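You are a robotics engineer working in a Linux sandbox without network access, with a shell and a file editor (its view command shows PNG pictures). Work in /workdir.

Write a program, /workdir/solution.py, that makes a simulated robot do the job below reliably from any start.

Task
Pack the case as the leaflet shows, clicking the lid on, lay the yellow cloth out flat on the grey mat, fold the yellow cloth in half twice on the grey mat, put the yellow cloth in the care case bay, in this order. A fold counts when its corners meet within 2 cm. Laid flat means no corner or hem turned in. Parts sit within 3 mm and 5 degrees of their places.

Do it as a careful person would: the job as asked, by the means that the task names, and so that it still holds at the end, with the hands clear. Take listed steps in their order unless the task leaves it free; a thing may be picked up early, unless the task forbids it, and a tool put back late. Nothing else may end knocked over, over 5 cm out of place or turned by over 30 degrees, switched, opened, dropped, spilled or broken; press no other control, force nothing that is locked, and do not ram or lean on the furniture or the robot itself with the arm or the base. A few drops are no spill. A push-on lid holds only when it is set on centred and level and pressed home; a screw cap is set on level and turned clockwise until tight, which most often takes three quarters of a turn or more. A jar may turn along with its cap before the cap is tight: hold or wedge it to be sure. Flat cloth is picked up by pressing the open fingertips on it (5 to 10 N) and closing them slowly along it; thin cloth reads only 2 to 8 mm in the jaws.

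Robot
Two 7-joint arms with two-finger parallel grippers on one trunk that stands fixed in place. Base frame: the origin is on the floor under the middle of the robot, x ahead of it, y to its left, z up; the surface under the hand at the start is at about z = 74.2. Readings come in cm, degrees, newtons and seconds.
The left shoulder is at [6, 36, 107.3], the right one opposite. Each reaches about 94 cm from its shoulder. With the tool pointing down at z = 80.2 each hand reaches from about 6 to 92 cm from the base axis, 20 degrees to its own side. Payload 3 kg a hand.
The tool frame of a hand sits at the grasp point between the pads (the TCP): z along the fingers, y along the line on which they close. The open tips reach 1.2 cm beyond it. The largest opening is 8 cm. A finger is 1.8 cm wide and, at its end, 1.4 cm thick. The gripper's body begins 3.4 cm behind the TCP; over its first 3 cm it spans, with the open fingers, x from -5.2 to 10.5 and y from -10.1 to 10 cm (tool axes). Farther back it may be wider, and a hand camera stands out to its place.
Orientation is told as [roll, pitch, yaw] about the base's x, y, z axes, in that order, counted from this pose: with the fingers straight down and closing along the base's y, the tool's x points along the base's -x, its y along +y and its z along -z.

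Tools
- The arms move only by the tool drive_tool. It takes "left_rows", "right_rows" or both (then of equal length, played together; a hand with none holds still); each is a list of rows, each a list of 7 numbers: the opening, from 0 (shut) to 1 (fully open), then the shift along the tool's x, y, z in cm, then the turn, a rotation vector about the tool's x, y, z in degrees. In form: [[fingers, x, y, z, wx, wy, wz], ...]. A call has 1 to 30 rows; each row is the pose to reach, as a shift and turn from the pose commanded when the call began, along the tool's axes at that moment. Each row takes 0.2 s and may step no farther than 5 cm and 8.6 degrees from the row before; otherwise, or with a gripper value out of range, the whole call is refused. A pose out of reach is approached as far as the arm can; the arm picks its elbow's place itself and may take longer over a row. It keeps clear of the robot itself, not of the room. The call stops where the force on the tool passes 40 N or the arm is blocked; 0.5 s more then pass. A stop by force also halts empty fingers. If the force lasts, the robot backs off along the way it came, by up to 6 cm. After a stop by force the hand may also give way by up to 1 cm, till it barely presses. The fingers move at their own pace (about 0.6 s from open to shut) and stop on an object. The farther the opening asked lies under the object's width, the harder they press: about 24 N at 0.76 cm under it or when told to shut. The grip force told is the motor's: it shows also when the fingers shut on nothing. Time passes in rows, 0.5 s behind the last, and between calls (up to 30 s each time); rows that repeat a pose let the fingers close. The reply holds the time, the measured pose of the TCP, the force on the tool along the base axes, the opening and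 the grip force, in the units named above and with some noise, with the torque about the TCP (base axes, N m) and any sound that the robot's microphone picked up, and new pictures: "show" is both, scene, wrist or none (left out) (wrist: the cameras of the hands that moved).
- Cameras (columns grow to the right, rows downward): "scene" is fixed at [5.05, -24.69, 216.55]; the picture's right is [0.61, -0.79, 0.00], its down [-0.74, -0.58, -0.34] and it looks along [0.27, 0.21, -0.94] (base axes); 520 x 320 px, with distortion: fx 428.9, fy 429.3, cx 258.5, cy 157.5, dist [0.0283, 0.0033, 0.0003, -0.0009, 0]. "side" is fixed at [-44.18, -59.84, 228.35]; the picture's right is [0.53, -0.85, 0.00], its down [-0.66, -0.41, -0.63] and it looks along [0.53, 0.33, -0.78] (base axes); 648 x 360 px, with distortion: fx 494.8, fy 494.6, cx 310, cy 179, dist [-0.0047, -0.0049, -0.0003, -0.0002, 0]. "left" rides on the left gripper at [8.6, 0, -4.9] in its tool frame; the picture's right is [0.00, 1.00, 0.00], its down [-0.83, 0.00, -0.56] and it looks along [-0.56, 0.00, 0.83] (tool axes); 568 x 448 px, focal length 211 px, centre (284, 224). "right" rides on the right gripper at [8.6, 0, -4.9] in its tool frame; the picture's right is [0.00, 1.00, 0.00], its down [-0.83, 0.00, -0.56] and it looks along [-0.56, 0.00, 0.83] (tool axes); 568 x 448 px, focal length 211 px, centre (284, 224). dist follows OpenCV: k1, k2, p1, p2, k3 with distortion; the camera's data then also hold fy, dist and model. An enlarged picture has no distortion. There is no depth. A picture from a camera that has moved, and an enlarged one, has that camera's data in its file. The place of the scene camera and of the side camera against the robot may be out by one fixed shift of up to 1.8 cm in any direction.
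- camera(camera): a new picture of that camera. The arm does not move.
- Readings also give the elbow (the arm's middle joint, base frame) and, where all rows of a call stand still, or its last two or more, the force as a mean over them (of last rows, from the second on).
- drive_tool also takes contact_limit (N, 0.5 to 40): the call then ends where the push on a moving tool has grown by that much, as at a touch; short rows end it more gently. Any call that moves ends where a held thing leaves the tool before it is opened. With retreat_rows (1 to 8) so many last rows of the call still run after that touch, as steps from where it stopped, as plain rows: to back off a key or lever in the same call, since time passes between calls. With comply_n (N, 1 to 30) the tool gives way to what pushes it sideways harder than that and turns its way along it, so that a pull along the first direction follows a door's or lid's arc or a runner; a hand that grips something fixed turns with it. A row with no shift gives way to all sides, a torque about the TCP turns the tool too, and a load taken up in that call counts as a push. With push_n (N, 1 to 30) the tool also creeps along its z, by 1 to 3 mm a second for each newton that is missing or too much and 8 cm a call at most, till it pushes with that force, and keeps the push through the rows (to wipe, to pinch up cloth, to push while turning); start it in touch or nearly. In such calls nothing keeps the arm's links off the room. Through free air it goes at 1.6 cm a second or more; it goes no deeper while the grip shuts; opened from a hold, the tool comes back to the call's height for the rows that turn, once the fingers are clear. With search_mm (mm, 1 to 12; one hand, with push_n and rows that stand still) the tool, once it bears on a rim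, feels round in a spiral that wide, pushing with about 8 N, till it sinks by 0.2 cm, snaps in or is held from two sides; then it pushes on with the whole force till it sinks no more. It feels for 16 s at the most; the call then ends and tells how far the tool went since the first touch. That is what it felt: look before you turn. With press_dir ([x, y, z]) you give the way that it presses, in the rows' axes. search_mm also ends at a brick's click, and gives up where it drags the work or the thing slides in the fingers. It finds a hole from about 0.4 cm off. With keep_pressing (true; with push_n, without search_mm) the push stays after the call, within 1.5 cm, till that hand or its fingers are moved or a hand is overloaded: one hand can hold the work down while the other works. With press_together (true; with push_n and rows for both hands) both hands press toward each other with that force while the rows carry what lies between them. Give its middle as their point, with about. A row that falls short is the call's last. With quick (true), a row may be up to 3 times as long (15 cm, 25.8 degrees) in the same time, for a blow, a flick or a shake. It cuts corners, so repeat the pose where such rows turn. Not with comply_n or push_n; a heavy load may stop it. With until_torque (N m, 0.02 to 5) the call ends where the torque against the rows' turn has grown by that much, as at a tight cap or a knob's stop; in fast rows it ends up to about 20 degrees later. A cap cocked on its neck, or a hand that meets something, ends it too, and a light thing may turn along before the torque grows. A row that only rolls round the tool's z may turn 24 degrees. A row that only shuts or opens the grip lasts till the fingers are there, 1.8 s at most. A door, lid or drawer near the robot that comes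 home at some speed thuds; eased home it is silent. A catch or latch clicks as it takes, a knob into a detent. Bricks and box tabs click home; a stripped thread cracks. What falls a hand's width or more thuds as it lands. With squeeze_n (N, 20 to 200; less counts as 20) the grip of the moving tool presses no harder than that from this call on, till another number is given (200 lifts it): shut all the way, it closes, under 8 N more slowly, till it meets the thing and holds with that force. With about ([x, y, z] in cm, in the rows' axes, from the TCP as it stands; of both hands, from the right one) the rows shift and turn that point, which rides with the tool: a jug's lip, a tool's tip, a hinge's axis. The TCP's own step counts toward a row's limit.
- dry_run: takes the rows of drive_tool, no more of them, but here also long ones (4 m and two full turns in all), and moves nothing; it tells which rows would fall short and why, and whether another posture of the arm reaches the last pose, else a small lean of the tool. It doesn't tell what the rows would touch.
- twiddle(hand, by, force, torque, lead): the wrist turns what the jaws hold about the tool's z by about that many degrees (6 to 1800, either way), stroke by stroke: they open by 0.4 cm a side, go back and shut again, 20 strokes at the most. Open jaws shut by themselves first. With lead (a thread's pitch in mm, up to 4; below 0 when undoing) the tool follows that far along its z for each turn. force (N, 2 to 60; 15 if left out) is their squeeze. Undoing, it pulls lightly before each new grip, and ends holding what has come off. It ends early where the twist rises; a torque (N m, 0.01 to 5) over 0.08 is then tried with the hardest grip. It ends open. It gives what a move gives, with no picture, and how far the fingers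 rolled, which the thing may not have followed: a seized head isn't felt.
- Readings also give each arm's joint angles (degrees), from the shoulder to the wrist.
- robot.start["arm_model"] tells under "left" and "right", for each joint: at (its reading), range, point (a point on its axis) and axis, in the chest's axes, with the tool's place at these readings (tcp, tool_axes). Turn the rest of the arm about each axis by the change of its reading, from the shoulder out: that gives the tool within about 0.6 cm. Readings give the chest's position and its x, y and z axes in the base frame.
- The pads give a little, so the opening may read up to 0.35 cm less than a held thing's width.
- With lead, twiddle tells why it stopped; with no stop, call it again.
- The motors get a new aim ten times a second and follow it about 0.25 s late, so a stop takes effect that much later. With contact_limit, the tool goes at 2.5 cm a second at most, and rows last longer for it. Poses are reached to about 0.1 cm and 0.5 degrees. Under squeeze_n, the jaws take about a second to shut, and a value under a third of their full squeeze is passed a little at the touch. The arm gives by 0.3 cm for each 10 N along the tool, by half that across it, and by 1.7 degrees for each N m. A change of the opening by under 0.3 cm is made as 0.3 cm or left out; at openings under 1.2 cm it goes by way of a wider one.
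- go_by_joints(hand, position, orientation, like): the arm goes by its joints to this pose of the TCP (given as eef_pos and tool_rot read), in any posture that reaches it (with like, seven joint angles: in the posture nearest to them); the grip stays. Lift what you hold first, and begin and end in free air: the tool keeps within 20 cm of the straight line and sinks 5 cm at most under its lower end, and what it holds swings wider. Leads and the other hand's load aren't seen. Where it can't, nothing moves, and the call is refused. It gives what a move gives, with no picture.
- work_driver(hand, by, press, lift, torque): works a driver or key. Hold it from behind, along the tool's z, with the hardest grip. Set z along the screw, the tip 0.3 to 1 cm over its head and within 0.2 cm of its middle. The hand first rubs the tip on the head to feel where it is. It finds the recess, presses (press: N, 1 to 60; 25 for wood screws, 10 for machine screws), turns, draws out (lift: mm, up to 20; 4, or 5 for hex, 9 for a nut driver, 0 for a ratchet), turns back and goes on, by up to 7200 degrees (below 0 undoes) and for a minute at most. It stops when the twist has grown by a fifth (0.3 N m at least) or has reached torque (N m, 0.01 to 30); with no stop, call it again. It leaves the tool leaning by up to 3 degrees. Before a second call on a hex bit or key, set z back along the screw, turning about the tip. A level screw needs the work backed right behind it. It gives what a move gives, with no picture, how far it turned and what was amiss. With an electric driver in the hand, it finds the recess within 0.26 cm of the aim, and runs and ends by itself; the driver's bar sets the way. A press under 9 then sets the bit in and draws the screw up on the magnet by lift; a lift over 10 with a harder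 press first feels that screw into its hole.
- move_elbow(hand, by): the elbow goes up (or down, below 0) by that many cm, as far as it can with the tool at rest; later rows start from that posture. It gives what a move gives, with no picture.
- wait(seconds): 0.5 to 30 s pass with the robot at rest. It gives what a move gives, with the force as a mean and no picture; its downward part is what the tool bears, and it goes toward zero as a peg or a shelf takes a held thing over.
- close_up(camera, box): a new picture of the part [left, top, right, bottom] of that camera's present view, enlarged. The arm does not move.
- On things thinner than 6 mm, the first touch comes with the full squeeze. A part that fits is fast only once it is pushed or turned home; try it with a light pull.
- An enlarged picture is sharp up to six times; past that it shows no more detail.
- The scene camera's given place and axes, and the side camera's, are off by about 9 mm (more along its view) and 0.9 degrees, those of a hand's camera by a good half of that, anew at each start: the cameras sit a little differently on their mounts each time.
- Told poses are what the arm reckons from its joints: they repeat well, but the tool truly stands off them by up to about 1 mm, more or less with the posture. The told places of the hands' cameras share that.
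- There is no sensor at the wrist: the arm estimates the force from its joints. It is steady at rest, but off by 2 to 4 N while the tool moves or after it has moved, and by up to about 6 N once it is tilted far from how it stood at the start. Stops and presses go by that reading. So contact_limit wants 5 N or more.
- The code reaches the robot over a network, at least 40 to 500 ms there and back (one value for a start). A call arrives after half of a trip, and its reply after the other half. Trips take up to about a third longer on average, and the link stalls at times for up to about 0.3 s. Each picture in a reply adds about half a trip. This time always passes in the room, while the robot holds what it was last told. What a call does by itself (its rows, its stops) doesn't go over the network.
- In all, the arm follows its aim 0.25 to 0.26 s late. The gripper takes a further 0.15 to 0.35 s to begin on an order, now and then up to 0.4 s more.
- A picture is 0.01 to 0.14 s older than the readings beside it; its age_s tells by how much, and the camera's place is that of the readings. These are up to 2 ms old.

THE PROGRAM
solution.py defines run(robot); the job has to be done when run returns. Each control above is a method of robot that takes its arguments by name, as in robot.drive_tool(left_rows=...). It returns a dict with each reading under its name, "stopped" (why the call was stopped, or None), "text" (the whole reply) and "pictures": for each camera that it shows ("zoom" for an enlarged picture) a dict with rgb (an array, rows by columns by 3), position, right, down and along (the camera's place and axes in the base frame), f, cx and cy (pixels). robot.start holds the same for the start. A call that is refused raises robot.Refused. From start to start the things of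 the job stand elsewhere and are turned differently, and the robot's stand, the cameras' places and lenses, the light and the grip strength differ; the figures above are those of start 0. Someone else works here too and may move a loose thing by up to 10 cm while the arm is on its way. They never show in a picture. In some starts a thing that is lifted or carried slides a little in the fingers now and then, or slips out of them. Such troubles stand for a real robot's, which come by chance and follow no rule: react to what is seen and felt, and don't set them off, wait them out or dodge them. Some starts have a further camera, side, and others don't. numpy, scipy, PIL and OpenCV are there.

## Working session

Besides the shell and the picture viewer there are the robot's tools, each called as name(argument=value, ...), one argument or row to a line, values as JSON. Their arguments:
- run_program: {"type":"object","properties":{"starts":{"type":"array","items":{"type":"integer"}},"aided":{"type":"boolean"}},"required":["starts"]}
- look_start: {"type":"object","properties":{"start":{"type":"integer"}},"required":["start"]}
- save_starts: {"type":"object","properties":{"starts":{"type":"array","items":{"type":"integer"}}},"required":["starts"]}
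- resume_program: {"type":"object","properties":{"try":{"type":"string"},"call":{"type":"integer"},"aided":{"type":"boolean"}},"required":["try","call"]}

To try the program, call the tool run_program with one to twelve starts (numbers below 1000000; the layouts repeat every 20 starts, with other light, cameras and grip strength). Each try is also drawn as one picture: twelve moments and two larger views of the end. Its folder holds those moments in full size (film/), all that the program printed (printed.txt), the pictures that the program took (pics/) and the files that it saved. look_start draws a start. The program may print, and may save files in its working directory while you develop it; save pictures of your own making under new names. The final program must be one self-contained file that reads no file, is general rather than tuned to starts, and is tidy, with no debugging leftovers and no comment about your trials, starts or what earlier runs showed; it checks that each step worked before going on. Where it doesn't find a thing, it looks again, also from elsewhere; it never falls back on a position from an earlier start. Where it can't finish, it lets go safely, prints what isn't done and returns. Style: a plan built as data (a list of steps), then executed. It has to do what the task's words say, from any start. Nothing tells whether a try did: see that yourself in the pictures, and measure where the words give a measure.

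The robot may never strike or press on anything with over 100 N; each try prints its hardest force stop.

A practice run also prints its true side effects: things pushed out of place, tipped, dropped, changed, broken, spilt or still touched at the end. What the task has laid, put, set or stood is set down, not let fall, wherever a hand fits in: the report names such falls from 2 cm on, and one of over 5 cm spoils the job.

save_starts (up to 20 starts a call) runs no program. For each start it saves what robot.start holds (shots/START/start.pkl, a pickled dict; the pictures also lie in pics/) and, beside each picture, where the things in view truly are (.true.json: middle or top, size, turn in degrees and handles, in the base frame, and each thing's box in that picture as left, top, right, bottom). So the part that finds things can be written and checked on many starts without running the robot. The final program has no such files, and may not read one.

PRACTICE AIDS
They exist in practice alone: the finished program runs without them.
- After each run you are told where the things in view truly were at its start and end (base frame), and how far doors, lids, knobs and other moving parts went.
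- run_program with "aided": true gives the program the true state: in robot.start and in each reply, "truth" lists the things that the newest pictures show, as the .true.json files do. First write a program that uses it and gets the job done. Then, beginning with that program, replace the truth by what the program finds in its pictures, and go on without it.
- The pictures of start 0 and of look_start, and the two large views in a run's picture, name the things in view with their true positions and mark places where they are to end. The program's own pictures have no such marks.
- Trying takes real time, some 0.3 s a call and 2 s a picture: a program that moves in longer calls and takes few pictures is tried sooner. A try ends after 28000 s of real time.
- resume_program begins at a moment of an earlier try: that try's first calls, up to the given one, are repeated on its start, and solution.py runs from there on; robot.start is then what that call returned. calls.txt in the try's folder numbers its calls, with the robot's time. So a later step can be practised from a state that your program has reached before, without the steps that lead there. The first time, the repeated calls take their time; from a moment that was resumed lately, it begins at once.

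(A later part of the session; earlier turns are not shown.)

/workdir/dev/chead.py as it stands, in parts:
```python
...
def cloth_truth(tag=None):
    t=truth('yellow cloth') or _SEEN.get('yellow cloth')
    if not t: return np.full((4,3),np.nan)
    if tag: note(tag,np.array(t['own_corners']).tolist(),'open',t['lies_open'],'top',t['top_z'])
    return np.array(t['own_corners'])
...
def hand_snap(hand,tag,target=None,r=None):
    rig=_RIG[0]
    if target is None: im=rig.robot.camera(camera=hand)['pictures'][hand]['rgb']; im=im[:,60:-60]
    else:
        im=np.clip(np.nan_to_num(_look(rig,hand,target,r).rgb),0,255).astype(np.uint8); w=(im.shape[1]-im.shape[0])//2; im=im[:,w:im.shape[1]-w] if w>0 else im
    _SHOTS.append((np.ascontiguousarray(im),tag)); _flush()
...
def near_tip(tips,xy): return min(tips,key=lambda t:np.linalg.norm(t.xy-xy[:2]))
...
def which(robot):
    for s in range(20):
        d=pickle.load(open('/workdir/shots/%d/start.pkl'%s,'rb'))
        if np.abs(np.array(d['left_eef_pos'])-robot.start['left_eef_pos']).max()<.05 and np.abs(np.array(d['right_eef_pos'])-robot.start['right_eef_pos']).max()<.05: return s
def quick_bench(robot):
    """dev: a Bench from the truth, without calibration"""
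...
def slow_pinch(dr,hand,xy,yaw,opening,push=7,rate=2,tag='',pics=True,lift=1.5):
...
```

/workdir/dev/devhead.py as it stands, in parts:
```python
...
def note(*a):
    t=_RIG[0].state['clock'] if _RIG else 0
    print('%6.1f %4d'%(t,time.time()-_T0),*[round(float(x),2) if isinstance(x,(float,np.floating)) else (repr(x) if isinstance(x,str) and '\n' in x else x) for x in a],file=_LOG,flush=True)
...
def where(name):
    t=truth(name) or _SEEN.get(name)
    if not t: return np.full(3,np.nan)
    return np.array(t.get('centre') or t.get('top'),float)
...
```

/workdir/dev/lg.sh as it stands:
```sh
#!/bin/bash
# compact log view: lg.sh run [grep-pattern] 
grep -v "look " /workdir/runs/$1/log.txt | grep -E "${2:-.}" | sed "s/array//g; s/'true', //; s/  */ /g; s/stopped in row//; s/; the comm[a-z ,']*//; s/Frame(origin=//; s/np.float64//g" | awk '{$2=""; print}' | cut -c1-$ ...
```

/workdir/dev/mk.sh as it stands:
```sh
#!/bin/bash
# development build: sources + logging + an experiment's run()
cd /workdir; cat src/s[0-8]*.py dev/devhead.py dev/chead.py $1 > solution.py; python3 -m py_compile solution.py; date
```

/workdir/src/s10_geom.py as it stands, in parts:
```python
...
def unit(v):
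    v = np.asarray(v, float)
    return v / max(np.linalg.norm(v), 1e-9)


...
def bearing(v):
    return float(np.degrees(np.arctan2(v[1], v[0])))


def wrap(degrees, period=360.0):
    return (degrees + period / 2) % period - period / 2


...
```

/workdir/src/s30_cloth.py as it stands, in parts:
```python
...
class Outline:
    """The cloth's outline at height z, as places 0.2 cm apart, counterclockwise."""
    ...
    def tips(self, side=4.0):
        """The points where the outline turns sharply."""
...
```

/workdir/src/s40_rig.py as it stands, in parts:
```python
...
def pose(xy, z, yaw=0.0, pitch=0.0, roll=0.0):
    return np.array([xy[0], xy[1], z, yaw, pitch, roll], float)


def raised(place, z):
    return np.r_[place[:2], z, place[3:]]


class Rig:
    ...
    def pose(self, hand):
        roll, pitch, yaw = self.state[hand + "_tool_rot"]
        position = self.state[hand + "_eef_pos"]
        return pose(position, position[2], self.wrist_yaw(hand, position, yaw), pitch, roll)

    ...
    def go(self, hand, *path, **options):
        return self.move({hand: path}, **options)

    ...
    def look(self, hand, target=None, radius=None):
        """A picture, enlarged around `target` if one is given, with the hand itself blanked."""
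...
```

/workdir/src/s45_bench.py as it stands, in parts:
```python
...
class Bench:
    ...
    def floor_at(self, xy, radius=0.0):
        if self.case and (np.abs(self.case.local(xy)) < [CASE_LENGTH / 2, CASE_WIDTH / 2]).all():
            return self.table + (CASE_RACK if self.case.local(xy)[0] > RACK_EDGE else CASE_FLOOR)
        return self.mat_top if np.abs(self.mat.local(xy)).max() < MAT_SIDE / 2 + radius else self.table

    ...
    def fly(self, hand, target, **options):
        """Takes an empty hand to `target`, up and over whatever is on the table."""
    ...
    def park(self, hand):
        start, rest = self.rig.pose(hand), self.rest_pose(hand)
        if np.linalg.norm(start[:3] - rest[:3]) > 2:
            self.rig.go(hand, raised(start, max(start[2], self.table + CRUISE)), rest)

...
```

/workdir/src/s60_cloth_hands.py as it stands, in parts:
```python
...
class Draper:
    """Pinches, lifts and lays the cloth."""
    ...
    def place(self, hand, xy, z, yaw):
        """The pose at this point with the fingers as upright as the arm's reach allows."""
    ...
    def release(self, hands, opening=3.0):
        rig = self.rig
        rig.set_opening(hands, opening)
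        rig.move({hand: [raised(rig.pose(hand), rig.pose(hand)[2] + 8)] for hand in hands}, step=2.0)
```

resume_program(
  try="022_start0",
  call=185,
  aided=true,
)

```text
start 0: the program ran to its end; ended at 392 s after 13 calls; force stops 0; side effects: care cloth is still touched; picture: runs/023_start0/film.png
truly, at the start (base frame, cm): polish bottle middle [37.8, 37.2, 78.4], turned -79.0 degrees; wax tin middle [44.9, 41.0, 75.8], turned 169.0 degrees; rouge stick middle [46.4, 23.5, 77.0], turned -100.0 degrees; wax brush middle [54.3, 19.7, 77.8], turned 28.0 degrees; red lid middle [35.2, 18.0, 74.6], turned -126.0 degrees; yellow cloth middle [58.6, 31.5, 75.8], its own corners [[55.6, 42.4, 74.1], [55.5, 33.3, 74.1], [69.1, 23.7, 74.1], [48.5, 27.6, 74.1]], 30% lying open; grey mat top [51.0, -3.5, 74.2], turned -90.0 degrees; care case bay top [44.1, -36.0, 74.6], turned -90.0 degrees; pine care case middle [48.0, -36.0, 75.7], turned -90.0 degrees; leaflet middle [79.4, -28.9, 87.3], turned -107.0 degrees
truly, at the end (base frame, cm): polish bottle middle [58.0, -27.4, 78.9], turned -80.0 degrees; wax tin middle [58.1, -33.9, 76.4], turned -42.0 degrees; rouge stick middle [58.0, -40.1, 77.6], turned -100.0 degrees; wax brush middle [58.0, -44.9, 78.4], turned -22.0 degrees; red lid middle [58.1, -33.9, 77.9], turned -126.0 degrees; yellow cloth middle [57.0, -1.9, 74.6], its own corners [[61.9, -18.7, 77.0], [49.1, -7.5, 74.4], [60.5, 18.4, 76.7], [41.3, -0.4, 74.3]], 55% lying open; grey mat top [51.0, -3.5, 74.2], turned -90.0 degrees; care case bay top [44.1, -36.0, 74.6], turned -90.0 degrees; leaflet middle [79.4, -28.9, 87.3], turned -107.0 degrees; pine care case middle [48.0, -36.0, 75.7], turned -90.0 degrees
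```

```bash
cd /workdir; dev/lg.sh 023_start0 . 250
```

```text
367.4  restored 009_start0 ([50.92, -3.45]), yaw=0.0)
380.0  RES r 0.14 0.14 0.16 23.8 6.1 -> 0.16 23.8
391.6  RES l 0.18 0.16 0.0 18.2 7.0 -> 0.0 19.0
```

View /workdir/runs/023_start0/shots.png

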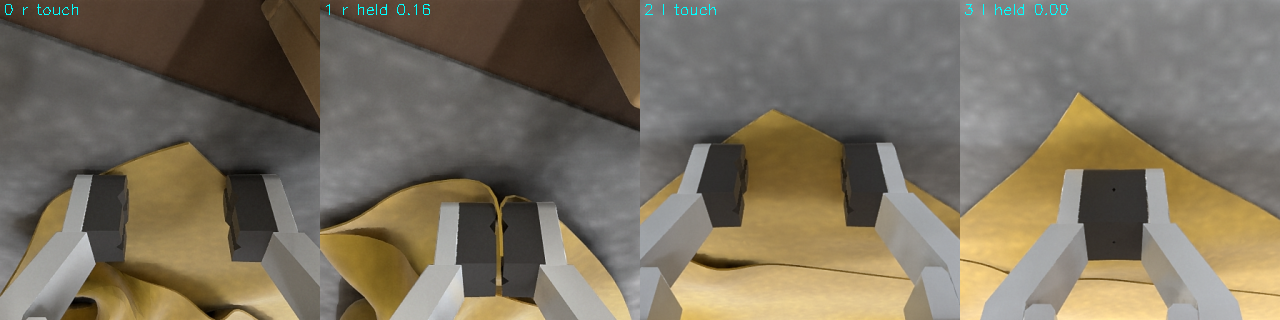

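```bash
cd /workdir && cat > dev/c3.py <<'E'
V={'base':(1.8,0,3,7,2),'slow':(1.8,0,3,7,8),'hard':(1.8,0,3,10,4),'w5':(2.5,0,5,7,5),'w7':(3.2,0,7,7,3.5),'plow':(1.4,0,5.5,5,3),
'diag':(2.4,90,5,7,4),'in5':(5,0,5,7,5),'in75':(5,0,7.5,7,3),'light':(1.8,0,3,4,8),'w5f':(2.5,0,5,10,1),'tip':(1.1,0,2.4,7,4)}
def run(robot):
    s=which(robot); bench=quick_bench(robot); rig=bench.rig; dr=Draper(bench); M=bench.mat.origin; T=bench.table
    bench.park('right'); names=list(V); k=[0,1,3,4,5,6,7,10,12,13,16,17].index(s)
    def corner(i):
        C=cloth_truth(); c=C[i,:2]; bench.fly('left',dr.place('left',c-[2,0],T+14,0),rest=1)
        p=rig.look('left',C[i],9); o=Outline(p,C[i],T+.3,12); C=cloth_truth()
        t=near_tip(o.tips(),C[i]); off=np.linalg.norm(t.xy-C[i,:2]); t.xy=C[i,:2]
        if off>1.6: note('no tip',off); t.inward=unit(where('yellow cloth')[:2]-t.xy)
        return t
    i=2; t=corner(i)
    for opening in(4,5):
        if slow_pinch(dr,'left',t.xy+2.2*t.inward,wrap(bearing(t.inward),180),opening,tag='table',pics=False): break
    n=0
    while n<6:
        h=rig.pose('left'); y=h[3]; L=M+[9,7]
        rig.go('left',raised(h,T+25),dr.place('left',L,T+42,y),step=4,smooth=True,rest=1)
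        rig.go('left',dr.place('left',L+[0,2],T+36,y),dr.place('left',L+[0,30],T+5,y),dr.place('left',L+[0,38],T+2.5,y),step=4,smooth=True)
        dr.release(['left'],5); i=(i+2)%4
        while True:
            name=names[(k+5*n)%12]; n+=1; inset,ang,opening,push,rate=V[name]
            t=corner(i); on=bench.floor_at(t.xy+3*t.inward)>T; C=cloth_truth()
            ok=slow_pinch(dr,'left',t.xy+inset*t.inward,wrap(bearing(t.inward)+ang+30,180)-30,opening,push,rate,tag='%s a%d z%.1f %s'%(name,t.angle,C[i,2]-74,'mat' if on else 'tab'),pics=False,lift=2.5)
            note('    after',cloth_truth()[i]-C[i]); hand_snap('left',name,rig.pose('left')[:3],5)
            if ok or n>=8: break
E
dev/mk.sh dev/c3.py
```

```text
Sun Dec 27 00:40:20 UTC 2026
```

run_program(
  starts=[0,1,3,4,5,6,7,10,12,13,16,17],
  aided=true,
)

```text
start 0: the program ran to its end; ended at 236 s after 80 calls; force stops 0; side effects: care cloth is still touched; picture: runs/024_start0/film.png
truly, at the start (base frame, cm): polish bottle middle [37.8, 37.2, 78.4], turned -79.0 degrees; wax tin middle [44.9, 41.0, 75.8], turned 169.0 degrees; rouge stick middle [46.4, 23.5, 77.0], turned -100.0 degrees; wax brush middle [54.3, 19.7, 77.8], turned 28.0 degrees; red lid middle [35.2, 18.0, 74.6], turned -126.0 degrees; yellow cloth middle [58.6, 31.5, 75.8], its own corners [[55.6, 42.4, 74.1], [55.5, 33.3, 74.1], [69.1, 23.7, 74.1], [48.5, 27.6, 74.1]], 30% lying open; grey mat top [51.0, -3.5, 74.2], turned -90.0 degrees; care case bay top [44.1, -36.0, 74.6], turned -90.0 degrees; pine care case middle [48.0, -36.0, 75.7], turned -90.0 degrees; leaflet middle [79.4, -28.9, 87.3], turned -107.0 degrees
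truly, at the end (base frame, cm): polish bottle middle [37.8, 37.2, 78.4], turned -79.0 degrees; wax tin middle [44.9, 41.0, 75.8], turned 169.0 degrees; rouge stick middle [46.4, 23.5, 77.0], turned -100.0 degrees; wax brush middle [51.0, 15.8, 75.1], turned 150.0 degrees; red lid middle [35.2, 18.0, 74.6], turned -126.0 degrees; yellow cloth middle [59.7, 31.6, 74.7], its own corners [[63.3, 39.6, 75.5], [57.2, 26.2, 74.4], [57.0, 16.9, 76.0], [57.5, 24.2, 75.3]], 39% lying open; grey mat top [51.0, -3.5, 74.2], turned -90.0 degrees; care case bay top [44.1, -36.0, 74.6], turned -90.0 degrees; pine care case middle [48.0, -36.0, 75.7], turned -90.0 degrees

start 1: the program ran to its end; ended at 203 s after 69 calls; force stops 1, the hardest at 40 N; side effects: care cloth is still touched; picture: runs/024_start1/film.png
truly, at the start (base frame, cm): polish bottle middle [37.3, 26.9, 78.4], turned 141.0 degrees; wax tin middle [50.1, 24.1, 75.8], turned -174.0 degrees; rouge stick middle [46.9, 15.7, 77.0], turned 0.0 degrees; wax brush middle [57.0, 41.8, 77.8], turned -4.0 degrees; red lid middle [40.0, 19.2, 74.6], turned 136.0 degrees; yellow cloth middle [67.3, 26.6, 75.8], its own corners [[66.8, 38.0, 74.1], [64.7, 29.4, 74.6], [75.9, 17.9, 74.1], [64.2, 23.6, 74.1]], 26% lying open; grey mat top [56.0, -8.5, 74.2], turned -90.0 degrees; care case bay top [49.1, -41.0, 74.6], turned -90.0 degrees; pine care case middle [53.0, -41.0, 75.7], turned -90.0 degrees; leaflet middle [84.9, -26.7, 87.3], turned -100.0 degrees
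truly, at the end (base frame, cm): polish bottle middle [37.3, 26.9, 78.4], turned 141.0 degrees; wax tin middle [50.1, 24.1, 75.8], turned -174.0 degrees; rouge stick middle [46.9, 15.7, 77.0], turned 0.0 degrees; wax brush middle [55.2, 45.1, 75.0], turned 28.0 degrees; red lid middle [40.0, 19.2, 74.6], turned 136.0 degrees; yellow cloth middle [63.0, 24.0, 74.8], its own corners [[56.2, 6.4, 77.1], [70.9, 17.8, 76.7], [67.3, 34.0, 75.2], [69.2, 17.3, 77.3]], 42% lying open; grey mat top [56.0, -8.5, 74.2], turned -90.0 degrees; care case bay top [49.1, -41.0, 74.6], turned -90.0 degrees; pine care case middle [53.0, -41.0, 75.7], turned -90.0 degrees; leaflet middle [84.9, -26.7, 87.3], turned -100.0 degrees

start 3: the program ran to its end; ended at 200 s after 72 calls; force stops 3, the hardest at 40 N; side effects: care cloth is still touched; picture: runs/024_start3/film.png
truly, at the start (base frame, cm): polish bottle middle [63.3, 25.2, 78.4], turned -7.0 degrees; wax tin middle [40.9, 22.5, 75.8], turned 0.0 degrees; rouge stick middle [45.1, 37.7, 77.0], turned 1.0 degrees; wax brush middle [51.7, 29.8, 77.8], turned -151.0 degrees; red lid middle [43.5, 30.4, 74.6], turned 31.0 degrees; yellow cloth middle [73.1, 35.9, 75.9], its own corners [[72.0, 48.5, 74.5], [69.4, 39.0, 75.8], [81.6, 27.6, 74.1], [68.7, 32.2, 74.1]], 22% lying open; grey mat top [61.0, 1.5, 74.2], turned -90.0 degrees; care case bay top [54.1, -31.0, 74.6], turned -90.0 degrees; pine care case middle [58.0, -31.0, 75.7], turned -90.0 degrees
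truly, at the end (base frame, cm): polish bottle middle [63.5, 25.2, 78.4], turned -8.0 degrees; wax tin middle [40.9, 22.5, 75.8], turned 0.0 degrees; rouge stick middle [45.1, 37.7, 77.0], turned 1.0 degrees; wax brush middle [51.7, 29.8, 77.8], turned -151.0 degrees; red lid middle [43.5, 30.4, 74.6], turned 31.0 degrees; yellow cloth middle [69.0, 26.9, 75.7], its own corners [[69.6, 18.8, 78.6], [74.1, 23.0, 74.1], [71.8, 47.2, 75.2], [76.4, 25.0, 74.4]], 28% lying open; grey mat top [61.0, 1.5, 74.2], turned -90.0 degrees; care case bay top [54.1, -31.0, 74.6], turned -90.0 degrees; leaflet middle [90.8, -20.4, 87.3], turned -90.0 degrees; pine care case middle [58.0, -31.0, 75.7], turned -90.0 degrees

start 4: the program ran to its end; ended at 193 s after 76 calls; force stops 1, the hardest at 40 N; side effects: care cloth is still touched; picture: runs/024_start4/film.png
truly, at the start (base frame, cm): polish bottle middle [34.4, 31.3, 78.4], turned 97.0 degrees; wax tin middle [31.8, 9.9, 75.8], turned 87.0 degrees; rouge stick middle [53.9, 8.3, 77.0], turned 69.0 degrees; wax brush middle [47.4, 15.8, 77.8], turned -155.0 degrees; red lid middle [39.7, 13.4, 74.6], turned 93.0 degrees; yellow cloth middle [60.4, 19.4, 76.1], its own corners [[56.4, 30.2, 74.1], [56.2, 20.6, 74.6], [70.2, 15.6, 74.1], [53.8, 10.5, 74.1]], 25% lying open; grey mat top [51.0, -13.5, 74.2], turned -90.0 degrees; care case bay top [44.1, -46.0, 74.6], turned -90.0 degrees; pine care case middle [48.0, -46.0, 75.7], turned -90.0 degrees; leaflet middle [80.3, -47.3, 87.3], turned -93.0 degrees
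truly, at the end (base frame, cm): polish bottle middle [34.4, 31.3, 78.4], turned 97.0 degrees; wax tin middle [31.8, 9.9, 75.8], turned 87.0 degrees; rouge stick middle [53.9, 8.3, 77.0], turned 69.0 degrees; wax brush middle [48.7, 37.1, 75.0], turned 52.0 degrees; red lid middle [39.6, 13.4, 74.6], turned 94.0 degrees; yellow cloth middle [59.2, 17.4, 75.5], its own corners [[58.1, 0.0, 77.2], [64.6, 12.9, 74.7], [60.8, 36.3, 77.1], [63.4, 14.6, 74.3]], 28% lying open; grey mat top [51.0, -13.5, 74.2], turned -90.0 degrees; care case bay top [44.1, -46.0, 74.6], turned -90.0 degrees; pine care case middle [48.0, -46.0, 75.7], turned -90.0 degrees

start 5: the program ran to its end; ended at 191 s after 75 calls; force stops 2, the hardest at 40 N; side effects: care cloth is still touched; picture: runs/024_start5/film.png
truly, at the start (base frame, cm): polish bottle middle [57.5, 39.2, 78.4], turned 156.0 degrees; wax tin middle [51.6, 24.9, 75.8], turned -152.0 degrees; rouge stick middle [54.2, 34.0, 77.0], turned 98.0 degrees; wax brush middle [60.4, 20.5, 77.8], turned -131.0 degrees; red lid middle [42.4, 21.0, 74.6], turned -146.0 degrees; yellow cloth middle [67.4, 28.1, 75.9], its own corners [[64.9, 39.4, 74.1], [64.1, 29.2, 74.1], [77.6, 22.0, 74.1], [59.1, 21.9, 74.8]], 28% lying open; grey mat top [61.0, -3.5, 74.2], turned -90.0 degrees; care case bay top [54.1, -36.0, 74.6], turned -90.0 degrees; pine care case middle [58.0, -36.0, 75.7], turned -90.0 degrees; leaflet middle [93.5, -22.9, 87.3], turned -91.0 degrees
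truly, at the end (base frame, cm): polish bottle middle [57.5, 39.2, 78.4], turned 156.0 degrees; wax tin middle [51.6, 24.9, 75.8], turned -152.0 degrees; rouge stick middle [54.2, 34.0, 77.0], turned 98.0 degrees; wax brush middle [79.3, 26.2, 75.0], turned 58.0 degrees; red lid middle [42.4, 21.0, 74.6], turned -146.0 degrees; yellow cloth middle [68.7, 30.6, 75.4], its own corners [[72.5, 29.8, 74.1], [74.6, 23.8, 77.0], [76.7, 33.1, 76.7], [67.7, 20.0, 74.1]], 29% lying open; grey mat top [61.0, -3.5, 74.2], turned -90.0 degrees; care case bay top [54.1, -36.0, 74.6], turned -90.0 degrees; pine care case middle [58.0, -36.0, 75.7], turned -90.0 degrees

start 6: the program ran to its end; ended at 219 s after 69 calls; force stops 0; side effects: care cloth is still touched; picture: runs/024_start6/film.png
truly, at the start (base frame, cm): polish bottle middle [42.7, 40.0, 78.4], turned 128.0 degrees; wax tin middle [53.2, 22.8, 75.8], turned -165.0 degrees; rouge stick middle [52.3, 30.7, 77.0], turned 33.0 degrees; wax brush middle [45.3, 49.5, 77.8], turned 98.0 degrees; red lid middle [44.8, 32.0, 74.6], turned 33.0 degrees; yellow cloth middle [62.5, 35.7, 76.0], its own corners [[59.2, 47.8, 74.4], [59.8, 36.8, 74.3], [73.1, 30.6, 74.1], [53.3, 32.4, 74.1]], 29% lying open; grey mat top [56.0, 1.5, 74.2], turned -90.0 degrees; care case bay top [49.1, -31.0, 74.6], turned -90.0 degrees; pine care case middle [53.0, -31.0, 75.7], turned -90.0 degrees
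truly, at the end (base frame, cm): polish bottle middle [42.7, 40.0, 78.4], turned 128.0 degrees; wax tin middle [52.9, 22.9, 75.8], turned -164.0 degrees; rouge stick middle [52.3, 30.7, 77.0], turned 33.0 degrees; wax brush middle [45.3, 49.5, 77.8], turned 98.0 degrees; red lid middle [44.8, 32.0, 74.6], turned 33.0 degrees; yellow cloth middle [67.7, 36.0, 75.5], its own corners [[68.6, 27.3, 74.2], [74.2, 27.3, 74.8], [61.5, 46.4, 74.1], [68.9, 35.0, 74.1]], 28% lying open; grey mat top [56.0, 1.5, 74.2], turned -90.0 degrees; care case bay top [49.1, -31.0, 74.6], turned -90.0 degrees; pine care case middle [53.0, -31.0, 75.7], turned -90.0 degrees

start 7: the program ran to its end; ended at 184 s after 65 calls; force stops 1, the hardest at 40 N; side effects: care cloth is still touched; picture: runs/024_start7/film.png
truly, at the start (base frame, cm): polish bottle middle [48.6, 26.4, 78.4], turned -12.0 degrees; wax tin middle [39.9, 26.3, 75.8], turned -112.0 degrees; rouge stick middle [38.8, 17.7, 77.0], turned 88.0 degrees; wax brush middle [34.3, 15.6, 77.8], turned 32.0 degrees; red lid middle [45.8, 41.5, 74.6], turned -20.0 degrees; yellow cloth middle [63.3, 24.8, 76.2], its own corners [[57.9, 35.3, 74.1], [60.0, 25.9, 74.9], [75.4, 21.8, 74.1], [55.6, 17.6, 74.1]], 28% lying open; grey mat top [51.0, -8.5, 74.2], turned -90.0 degrees; care case bay top [44.1, -41.0, 74.6], turned -90.0 degrees; leaflet middle [81.9, -17.5, 87.3], turned -88.0 degrees; pine care case middle [48.0, -41.0, 75.7], turned -90.0 degrees
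truly, at the end (base frame, cm): polish bottle middle [48.6, 26.4, 78.4], turned -12.0 degrees; wax tin middle [39.9, 26.3, 75.8], turned -112.0 degrees; rouge stick middle [38.8, 17.7, 77.0], turned 88.0 degrees; wax brush middle [34.3, 15.6, 77.8], turned 32.0 degrees; red lid middle [45.8, 41.5, 74.6], turned -20.0 degrees; yellow cloth middle [59.8, 23.3, 75.5], its own corners [[65.9, 40.2, 74.1], [67.5, 15.5, 76.6], [55.3, 15.9, 76.5], [66.4, 19.4, 74.1]], 31% lying open; grey mat top [51.0, -8.5, 74.2], turned -90.0 degrees; care case bay top [44.1, -41.0, 74.6], turned -90.0 degrees; pine care case middle [48.0, -41.0, 75.7], turned -90.0 degrees; leaflet middle [81.9, -17.5, 87.3], turned -88.0 degrees

start 10: the program ran to its end; ended at 234 s after 73 calls; force stops 0; side effects: care cloth is still touched; picture: runs/024_start10/film.png
truly, at the start (base frame, cm): polish bottle middle [42.9, 28.5, 78.4], turned -11.0 degrees; wax tin middle [41.8, 43.3, 75.8], turned 168.0 degrees; rouge stick middle [54.2, 26.8, 77.0], turned -6.0 degrees; wax brush middle [48.2, 45.6, 77.8], turned -148.0 degrees; red lid middle [52.9, 37.8, 74.6], turned 151.0 degrees; yellow cloth middle [62.8, 39.5, 76.1], its own corners [[58.3, 49.4, 74.1], [58.8, 41.5, 74.7], [74.4, 35.2, 74.1], [56.8, 31.3, 74.1]], 26% lying open; grey mat top [56.0, 1.5, 74.2], turned -90.0 degrees; care case bay top [49.1, -31.0, 74.6], turned -90.0 degrees; pine care case middle [53.0, -31.0, 75.7], turned -90.0 degrees; leaflet middle [88.6, -23.1, 87.3], turned -91.0 degrees
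truly, at the end (base frame, cm): polish bottle middle [42.9, 28.5, 78.4], turned -11.0 degrees; wax tin middle [41.8, 43.3, 75.8], turned 168.0 degrees; rouge stick middle [54.2, 26.8, 77.0], turned -6.0 degrees; wax brush middle [48.2, 45.6, 77.8], turned -148.0 degrees; red lid middle [52.9, 37.8, 74.6], turned 151.0 degrees; yellow cloth middle [67.8, 33.5, 75.0], its own corners [[62.8, 51.9, 74.1], [63.4, 23.1, 74.1], [73.6, 17.0, 78.0], [55.1, 34.9, 74.1]], 43% lying open; grey mat top [56.0, 1.5, 74.2], turned -90.0 degrees; care case bay top [49.1, -31.0, 74.6], turned -90.0 degrees; pine care case middle [53.0, -31.0, 75.7], turned -90.0 degrees

start 12: the program ran to its end; ended at 170 s after 63 calls; force stops 4, the hardest at 40 N; side effects: care cloth is still touched; picture: runs/024_start12/film.png
truly, at the start (base frame, cm): polish bottle middle [46.3, 13.5, 78.4], turned 70.0 degrees; wax tin middle [36.3, 15.0, 75.8], turned -177.0 degrees; rouge stick middle [50.1, 7.6, 77.0], turned 98.0 degrees; wax brush middle [54.9, 11.0, 77.8], turned 166.0 degrees; red lid middle [35.4, 4.6, 74.6], turned 115.0 degrees; yellow cloth middle [68.0, 17.3, 75.8], its own corners [[64.8, 30.5, 74.8], [64.4, 19.1, 75.4], [78.5, 9.2, 74.1], [60.7, 16.9, 74.1]], 30% lying open; grey mat top [56.0, -18.5, 74.2], turned -90.0 degrees; care case bay top [49.1, -51.0, 74.6], turned -90.0 degrees; pine care case middle [53.0, -51.0, 75.7], turned -90.0 degrees; leaflet middle [88.0, -52.9, 87.3], turned -85.0 degrees
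truly, at the end (base frame, cm): polish bottle middle [46.3, 13.5, 78.4], turned 70.0 degrees; wax tin middle [36.3, 15.0, 75.8], turned -177.0 degrees; rouge stick middle [50.1, 7.6, 77.0], turned 98.0 degrees; wax brush middle [54.8, 11.1, 77.8], turned 165.0 degrees; red lid middle [35.4, 4.6, 74.6], turned 115.0 degrees; yellow cloth middle [60.6, 22.3, 75.3], its own corners [[69.7, 21.0, 74.1], [64.0, 18.7, 75.9], [63.9, 7.9, 76.2], [62.6, 14.3, 77.2]], 26% lying open; grey mat top [56.0, -18.5, 74.2], turned -90.0 degrees; care case bay top [49.1, -51.0, 74.6], turned -90.0 degrees; pine care case middle [53.0, -51.0, 75.7], turned -90.0 degrees

start 13: the program ran to its end; ended at 179 s after 65 calls; force stops 0; side effects: care cloth is still touched; picture: runs/024_start13/film.png
truly, at the start (base frame, cm): polish bottle middle [32.5, 25.7, 78.4], turned 39.0 degrees; wax tin middle [42.6, 24.5, 75.8], turned -93.0 degrees; rouge stick middle [42.9, 16.0, 77.0], turned -110.0 degrees; wax brush middle [37.6, 39.8, 77.8], turned 138.0 degrees; red lid middle [32.1, 14.4, 74.6], turned -24.0 degrees; yellow cloth middle [58.2, 23.9, 75.8], its own corners [[57.1, 35.4, 74.1], [58.5, 25.4, 74.1], [68.5, 18.0, 74.1], [52.2, 15.5, 74.2]], 31% lying open; grey mat top [51.0, -8.5, 74.2], turned -90.0 degrees; care case bay top [44.1, -41.0, 74.6], turned -90.0 degrees; leaflet middle [82.8, -30.1, 87.3], turned -88.0 degrees; pine care case middle [48.0, -41.0, 75.7], turned -90.0 degrees
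truly, at the end (base frame, cm): polish bottle middle [32.5, 25.7, 78.4], turned 39.0 degrees; wax tin middle [42.6, 24.5, 75.8], turned -93.0 degrees; rouge stick middle [42.9, 16.0, 77.0], turned -110.0 degrees; wax brush middle [37.6, 39.8, 77.8], turned 138.0 degrees; red lid middle [32.1, 14.4, 74.6], turned -24.0 degrees; yellow cloth middle [61.1, 27.7, 75.8], its own corners [[66.4, 28.8, 74.6], [60.7, 27.3, 79.5], [66.7, 18.4, 76.6], [57.8, 20.0, 74.9]], 19% lying open; grey mat top [51.0, -8.5, 74.2], turned -90.0 degrees; care case bay top [44.1, -41.0, 74.6], turned -90.0 degrees; pine care case middle [48.0, -41.0, 75.7], turned -90.0 degrees

start 16: the program ran to its end; ended at 209 s after 73 calls; force stops 1, the hardest at 40 N; side effects: care cloth is still touched; picture: runs/024_start16/film.png
truly, at the start (base frame, cm): polish bottle middle [60.9, 44.8, 78.4], turned -168.0 degrees; wax tin middle [45.1, 44.0, 75.8], turned -49.0 degrees; rouge stick middle [43.5, 20.4, 77.0], turned 33.0 degrees; wax brush middle [61.2, 24.8, 77.8], turned 40.0 degrees; red lid middle [53.7, 29.8, 74.6], turned 140.0 degrees; yellow cloth middle [66.9, 32.5, 75.7], its own corners [[64.1, 42.8, 74.1], [64.6, 33.4, 74.3], [76.2, 25.8, 74.1], [63.0, 25.7, 74.1]], 23% lying open; grey mat top [61.0, -3.5, 74.2], turned -90.0 degrees; care case bay top [54.1, -36.0, 74.6], turned -90.0 degrees; pine care case middle [58.0, -36.0, 75.7], turned -90.0 degrees
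truly, at the end (base frame, cm): polish bottle middle [59.9, 46.6, 78.4], turned -156.0 degrees; wax tin middle [45.1, 44.0, 75.8], turned -49.0 degrees; rouge stick middle [43.5, 20.4, 77.0], turned 33.0 degrees; wax brush middle [61.1, 24.8, 77.8], turned 39.0 degrees; red lid middle [53.7, 29.8, 74.6], turned 140.0 degrees; yellow cloth middle [70.3, 27.5, 75.0], its own corners [[63.8, 44.9, 75.5], [70.3, 20.5, 75.1], [74.1, 16.2, 76.4], [69.6, 19.3, 75.2]], 28% lying open; grey mat top [61.0, -3.5, 74.2], turned -90.0 degrees; care case bay top [54.1, -36.0, 74.6], turned -90.0 degrees; pine care case middle [58.0, -36.0, 75.7], turned -90.0 degrees

start 17: the program ran to its end; ended at 197 s after 83 calls; force stops 1, the hardest at 40 N; side effects: care cloth is still touched; picture: runs/024_start17/film.png
truly, at the start (base frame, cm): polish bottle middle [51.5, 10.8, 78.4], turned -168.0 degrees; wax tin middle [41.4, 16.5, 75.8], turned 177.0 degrees; rouge stick middle [42.0, 5.9, 77.0], turned -105.0 degrees; wax brush middle [46.0, 28.5, 77.8], turned 4.0 degrees; red lid middle [51.6, 1.7, 74.8], turned 53.0 degrees; yellow cloth middle [67.3, 19.4, 75.7], its own corners [[66.4, 30.3, 74.1], [64.6, 21.2, 74.1], [78.0, 12.3, 74.1], [56.1, 14.7, 74.1]], 33% lying open; grey mat top [61.0, -18.5, 74.2], turned -90.0 degrees; care case bay top [54.1, -51.0, 74.6], turned -90.0 degrees; pine care case middle [58.0, -51.0, 75.7], turned -90.0 degrees; leaflet middle [90.6, -32.6, 87.3], turned -92.0 degrees
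truly, at the end (base frame, cm): polish bottle middle [51.5, 10.8, 78.4], turned -168.0 degrees; wax tin middle [41.4, 16.5, 75.8], turned 177.0 degrees; rouge stick middle [42.0, 5.9, 77.0], turned -105.0 degrees; wax brush middle [46.0, 28.5, 77.8], turned 4.0 degrees; red lid middle [51.6, 1.7, 74.8], turned 53.0 degrees; yellow cloth middle [66.9, 12.7, 74.9], its own corners [[74.9, -0.3, 75.5], [72.1, 8.0, 75.5], [75.6, 26.6, 74.9], [68.8, 1.7, 76.5]], 34% lying open; grey mat top [61.0, -18.5, 74.2], turned -90.0 degrees; care case bay top [54.1, -51.0, 74.6], turned -90.0 degrees; leaflet middle [90.6, -32.6, 87.3], turned -92.0 degrees; pine care case middle [58.0, -51.0, 75.7], turned -90.0 degrees
```

```bash
cd /workdir; for r in runs/024_*; do paste <(dev/lg.sh $(basename $r) "RES" 140 | grep -v table) <(dev/lg.sh $(basename $r) "after" 60) | sed "s/^[0-9.]* *RES//; s/$/ ${r##*start}/; s/\t[0-9.]*/ /; s/after//; s/  */ /g"; dev/lg.sh $(basename $r) "no tip|STOP"; done | sort; grep -h "RES table" runs/024_*/log.txt | awk '{printf "%s ",$(NF-1)}'
```

```text
 STOP 14 (left hand): the force on the tool passed its 12
 STOP 9 (left hand): the force on the tool passed its 12
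 [ 0.1 -0.5 2.1] 12
 [-0.2 -0.1 1.8] 3
 [-0.2 3.1 -0.4] 3
 [-0.5 0.4 2.3] 5
 [0. 0. 0.] 12
 [0. 0. 0.] 12
 [0.6 0.2 2.5] 3
 base a133 z0.3 mat 0.31 0.27 0.32 2.9 6.6 -> 0.22 24.1 [-0.3 -0.7 0. ] 0
 base a139 z0.1 tab 0.33 0.38 0.83 22.5 8.5 -> 0.18 39.9 [-0.7 0. 0. ] 10
 base a143 z0.1 tab 0.24 0.2 0.25 4.1 7.0 -> 0.17 38.0 [0.7 0.3 0. ] 13
 base a185 z3.6 tab 0.49 0.39 0.15 27.1 8.2 -> 0.15 27.0 [-0.1 0.4 1.1] 5
 base a39 z0.8 tab 0.18 0.19 0.0 20.6 6.9 -> 0.0 20.5 [ 0.1 0.1 -0.7] 17
 base a75 z0.1 tab 1.91 1.86 0.0 27.1 7.4 -> 0.0 26.9 untwist 17 (left hand): the force on the tool passed i 3
 diag a114 z0.3 mat 0.32 0.35 0.21 36.0 7.3 -> 0.17 35.9 [ 0.9 -0.4 2.4] 1
 diag a123 z0.3 mat 0.28 0.3 0.16 29.2 6.9 -> 0.14 29.1 [-2. 0.7 2.5] 7
 diag a160 z0.1 tab 0.38 0.31 0.23 20.0 8.1 -> 0.23 20.1 [ 1.4 -0.5 0. ] 4
 diag a35 z1.4 tab 0.0 0.06 0.18 30.8 6.6 -> 0.18 30.4 [1.1 2.3 3. ] 16
 diag a73 z0.0 tab 0.29 0.19 0.16 24.3 6.7 -> 0.16 24.0 [1.2 2.3 2. ] 0
 diag a85 z0.1 tab 1.32 1.17 0.0 20.6 6.6 -> 0.0 20.8 untwist 15 (left hand): the force on the tool passed i 12
 diag a92 z0.1 tab 0.22 0.23 0.68 24.8 7.1 -> 0.29 37.1 [ 0.2 -0.6 0.1] 6
 hard a107 z0.3 tab 0.28 0.21 0.17 36.0 10.5 -> 0.17 36.2 [-0.1 -0.4 2.8] 1
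 hard a140 z0.1 tab 0.37 0.33 0.29 19.2 9.9 -> 0.26 17.9 [-1.3 0.5 0.2] 17
 hard a149 z0.3 tab 0.17 0.14 0.18 35.4 9.2 -> 0.18 35.1 [ 0.2 -2.2 0.6] 3
 hard a80 z0.3 tab 0.18 0.18 0.0 29.8 9.8 -> 0.0 29.3 [0.1 0. 0. ] 13
 hard a88 z0.1 tab 0.37 0.32 0.15 23.2 10.7 -> 0.15 23.8 [0.3 0.5 3.4] 5
 hard a88 z0.6 tab 0.47 0.46 0.19 28.4 8.8 -> 0.19 29.3 [-1.2 0.3 0.2] 7
 in5 a29 z0.1 tab 0.58 0.59 0.64 21.4 6.5 -> 0.54 18.9 [ 0.6 -1.9 2.4] 7
 in5 a41 z0.1 tab 0.35 0.37 0.22 19.2 7.4 -> 0.19 18.0 [-0.9 -0.9 1.9] 17
 in5 a61 z0.3 mat 0.24 0.19 0.23 40.1 7.3 -> 0.21 40.1 [-0.8 -0.3 5.1] 10
 in5 a72 z0.1 tab 3.98 3.94 0.22 1.8 7.2 -> 0.18 1.2 STOP 17 (left hand): the force on the tool passed its 3
 in5 a77 z0.6 tab 0.28 0.23 0.23 26.8 7.0 -> 0.23 27.2 [0. 0.1 0. ] 5
 in5 a83 z0.3 tab 0.36 0.39 0.25 33.1 7.3 -> 0.25 32.5 [1.3 1.3 0.1] 13
 in75 a123 z0.7 mat 0.19 0.18 0.31 27.4 6.4 -> 0.29 26.7 [ 1.5 -1.7 -0.4] 12
 in75 a55 z0.2 tab 0.23 0.23 0.23 36.6 7.8 -> 0.21 37.1 [ 1. -0.6 2.2] 6
 in75 a76 z0.3 mat 0.22 0.21 0.23 24.1 6.3 -> 0.23 23.9 [-0.7 2.7 3.1] 0
 in75 a84 z0.3 mat 0.3 0.23 0.22 36.0 7.4 -> 0.22 35.9 [-1.8 1.3 4.1] 16
 in75 a85 z0.1 tab 0.22 0.2 0.23 19.5 7.0 -> 0.23 20.0 [-0.5 1. 4.1] 4
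 in75 a89 z0.3 tab 0.25 0.23 0.39 6.2 6.8 -> 0.28 40.2 [ 2.5 -1.2 3.7] 10
 light a43 z1.1 tab 0.18 0.18 1.34 26.9 3.0 -> 1.34 26.8 [-0.4 0.1 2. ] 17
 light a49 z0.3 tab 0.07 0.06 0.3 0.6 0.3 -> 0.19 25.6 STOP 7 (left hand): the force on the tool passed its l 5
 light a68 z0.3 mat 0.27 0.26 0.19 29.1 4.1 -> 0.19 28.7 [0.1 0. 3.1] 7
 light a72 z0.1 tab 0.14 0.12 0.18 27.5 4.8 -> 0.18 27.7 [-0.1 -0.2 0. ] 12
 light a81 z0.3 tab 0.19 0.19 0.0 29.7 3.8 -> 0.0 29.6 [0.2 0.1 0. ] 13
 light a83 z0.1 tab 0.31 0.28 0.17 36.4 3.5 -> 0.17 35.6 [-0.1 0.1 3.1] 1
 light a94 z1.3 mat 0.18 0.16 0.21 19.8 3.5 -> 0.21 19.8 [ 0.1 -0.6 1.9] 4
 plow a102 z0.1 tab 0.28 0.32 0.29 30.9 4.7 -> 0.29 30.7 STOP 9 (left hand): the force on the tool passed its l 3
 plow a140 z2.0 tab 0.3 0.33 0.57 0.1 2.0 -> 0.17 38.3 [ 0.7 -0.5 2.5] 13
 plow a21 z1.8 mat 0.25 0.23 1.35 23.6 5.3 -> 0.39 13.4 [-0.1 1. 1.6] 6
 plow a39 z0.3 mat 0.07 0.07 0.22 14.5 5.3 -> 0.22 14.4 [0.1 0.1 2.2] 0
 plow a46 z0.1 tab 0.23 0.2 0.0 21.7 4.6 -> 0.0 20.9 [0. 0. 0.] 17
 plow a53 z1.7 tab 0.07 0.03 0.16 40.0 4.3 -> 0.16 40.0 [-0.2 0.3 3.5] 10
 plow a99 z0.4 tab 0.21 0.2 0.19 27.2 5.5 -> 0.19 27.3 [ 0.9 -0.4 -0.3] 5
 slow a119 z0.3 mat 0.33 0.3 0.14 0.1 7.0 -> 0.0 28.2 [ 0.6 -0.1 0. ] 1
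 slow a167 z0.1 tab 0.32 0.25 0.13 0.0 6.8 -> 0.0 15.9 [ 0.2 -0.6 0. ] 4
 slow a37 z0.4 tab 0.44 0.35 0.16 0.1 6.8 -> 0.0 28.9 [ 0.3 0.1 -0.3] 6
 slow a65 z0.1 tab 0.12 0.1 0.19 36.0 8.2 -> 0.19 36.0 [ 0. -0.1 2.7] 16
 slow a84 z0.1 tab 0.23 0.21 0.18 0.1 7.2 -> 0.0 18.7 [-0.4 -0.1 -0.1] 0
 slow a84 z0.1 tab 2.76 2.68 0.0 20.9 6.8 -> 0.0 21.2 STOP 15 (left hand): the force on the tool passed its 12
 tip a51 z0.3 mat 1.32 1.11 0.17 36.2 6.4 -> 0.17 36.0 [0.1 0.2 0.8] 1
 tip a70 z4.4 tab 0.14 0.12 0.18 35.7 5.5 -> 0.18 36.1 [-0.8 0.3 -2. ] 16
 tip a75 z0.3 mat 0.26 0.26 0.18 0.0 6.7 -> 0.0 22.7 [ 0. -0.2 0. ] 7
 tip a78 z0.1 tab 0.13 0.14 0.08 0.0 7.0 -> 0.0 20.8 STOP 9 (left hand): the force on the tool passed its l 12
 tip a86 z0.3 mat 0.67 0.3 0.0 21.2 7.1 -> 0.0 21.4 [1.6 0. 0. ] 17
 tip a87 z0.8 tab 0.4 0.37 0.19 19.9 8.8 -> 0.19 20.2 [-0.1 -0.1 2.2] 4
 untwist 14 (left hand): the force on the tool passed 12
 w5 a107 z5.0 mat 0.21 0.33 0.32 34.7 7.2 -> 0.32 35.0 [0. 0. 0.] 3
 w5 a119 z0.3 mat 0.18 0.15 0.23 19.8 7.6 -> 0.23 20.2 [ 0. -0.8 2.7] 4
 w5 a44 z0.6 tab -0.06 -0.07 2.85 0.0 0.3 -> 0.18 35.9 [0.3 0.4 2.3] 16
 w5 a59 z0.3 tab 0.21 0.22 0.44 4.8 0.9 -> 0.44 4.9 [0.7 0.9 4.2] 6
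 w5 a66 z0.1 tab 0.18 0.18 0.25 19.2 7.1 -> 0.25 19.5 [-0.2 0.1 2.1] 0
 w5 a88 z1.0 tab 0.19 0.16 0.23 40.2 8.5 -> 0.23 39.9 [0.4 2.4 2.9] 10
 w5f a10 z0.1 tab 0.36 0.37 0.27 23.5 8.1 -> 0.25 24.1 [ 0.8 -0.2 0.2] 0
 w5f a121 z2.0 tab 0.41 0.28 0.67 5.7 9.9 -> 0.19 35.7 [ 2.2 -0.4 -1.1] 16
 w5f a47 z0.1 tab 0.16 0.16 1.54 0.3 2.0 -> 0.22 27.4 [-0.4 0.1 1.4] 17
 w5f a51 z0.3 mat 0.01 0.01 1.62 3.1 1.0 -> 1.12 32.4 [0.5 0.2 0. ] 3
 w5f a73 z0.3 mat 0.18 0.15 0.21 40.4 10.5 -> 0.21 39.9 [0. 0.1 2.8] 10
 w5f a86 z0.1 tab 0.15 0.16 0.3 34.0 9.5 -> 0.28 33.3 [0.1 0.1 2.5] 13
 w5f a88 z0.9 tab 0.19 0.15 0.21 36.8 8.2 -> 0.21 37.1 [0. 0.3 3.6] 6
 w7 a65 z0.3 mat 0.15 0.15 1.65 2.9 1.0 -> 1.29 36.3 [-0.6 1.6 1.8] 1
 w7 a73 z0.3 mat 0.16 0.14 5.87 0.1 3.3 -> 0.0 22.5 [ 0.2 -0.1 0. ] 7
 w7 a75 z0.1 tab 2.79 2.77 0.0 20.4 6.5 -> 0.0 19.8 [0. 0. 0.] 12
 w7 a82 z0.3 mat 1.18 0.37 0.16 26.6 6.5 -> 0.16 27.0 [ 2.5 -0.2 0.8] 17
 w7 a89 z1.7 mat 0.06 0.02 5.61 0.1 0.6 -> 0.0 15.5 [ 0.3 0. -0.4] 4
 w7 a94 z0.3 mat 0.24 0.24 0.3 26.9 7.8 -> 0.3 26.9 [ 0.1 -0.2 2.7] 5
102.3  STOP left hand out of reach, approached as far as the arm can row 13 (row 13: the arm is stretched; short by 0.4 cm and 0.0 degrees)
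102.4  no tip 3.76
122.5  no tip 7.97
125.8  STOP left hand out of reach, approached as far as the arm can row 14 (row 14: the arm is stretched; short by 0.3 cm and 0.0 degrees)
132.7  STOP 14 (left hand): the force on the tool passed its limit at 40 N (the readings are from after the None
133.6  no tip 6.08
139.3  STOP 9 (left hand): the force on the tool passed its limit at 40 N (the readings are from after the None
151.6  no tip 7.34
151.7  STOP left hand out of reach, approached as far as the arm can row 15 (row 15: the arm is stretched; short by 0.5 cm and 0.0 degrees)
167.0  no tip 1.87
167.8  no tip 3.02
183.7  no tip 3.69
195.3  no tip 7.57
22.2  STOP left hand out of reach, approached as far as the arm can row 16 (row 16: the arm is stretched; short by 0.9 cm and 0.0 degrees)
22.7  STOP left hand out of reach, approached as far as the arm can row 14 (row 14: the arm is stretched; short by 0.8 cm and 0.0 degrees)
33.4  no tip 1.89
34.0  no tip 3.99
35.5  no tip 2.64
35.5  no tip 3.32
38.4  no tip 1.89
38.8  no tip 2.61
54.0  STOP left hand out of reach, approached as far as the arm can row 13 (row 13: the arm is stretched; short by 1.0 cm and 0.0 degrees)
69.2  no tip 3.08
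69.3  STOP 15 (left hand): the force on the tool passed its limit at 40 N (the readings are from after the None
69.6  STOP left hand out of reach, approached as far as the arm can row 13 (row 13: the arm is stretched; short by 1.0 cm and 0.0 degrees)
70.4  STOP 7 (left hand): the force on the tool passed its limit at 40 N (the readings are from after the None
74.2  STOP 17 (left hand): the force on the tool passed its limit at 40 N (the readings are from after the None
76.3  STOP 9 (left hand): the force on the tool passed its limit at 40 N (the readings are from after the None
81.5  STOP 9 (left hand): the force on the tool passed its limit at 40 N (the readings are from after the None
0.23 0.17 0.23 0.21 0.2 0.21 0.22 0.22 0.23 0.19 0.18 0.22 
```

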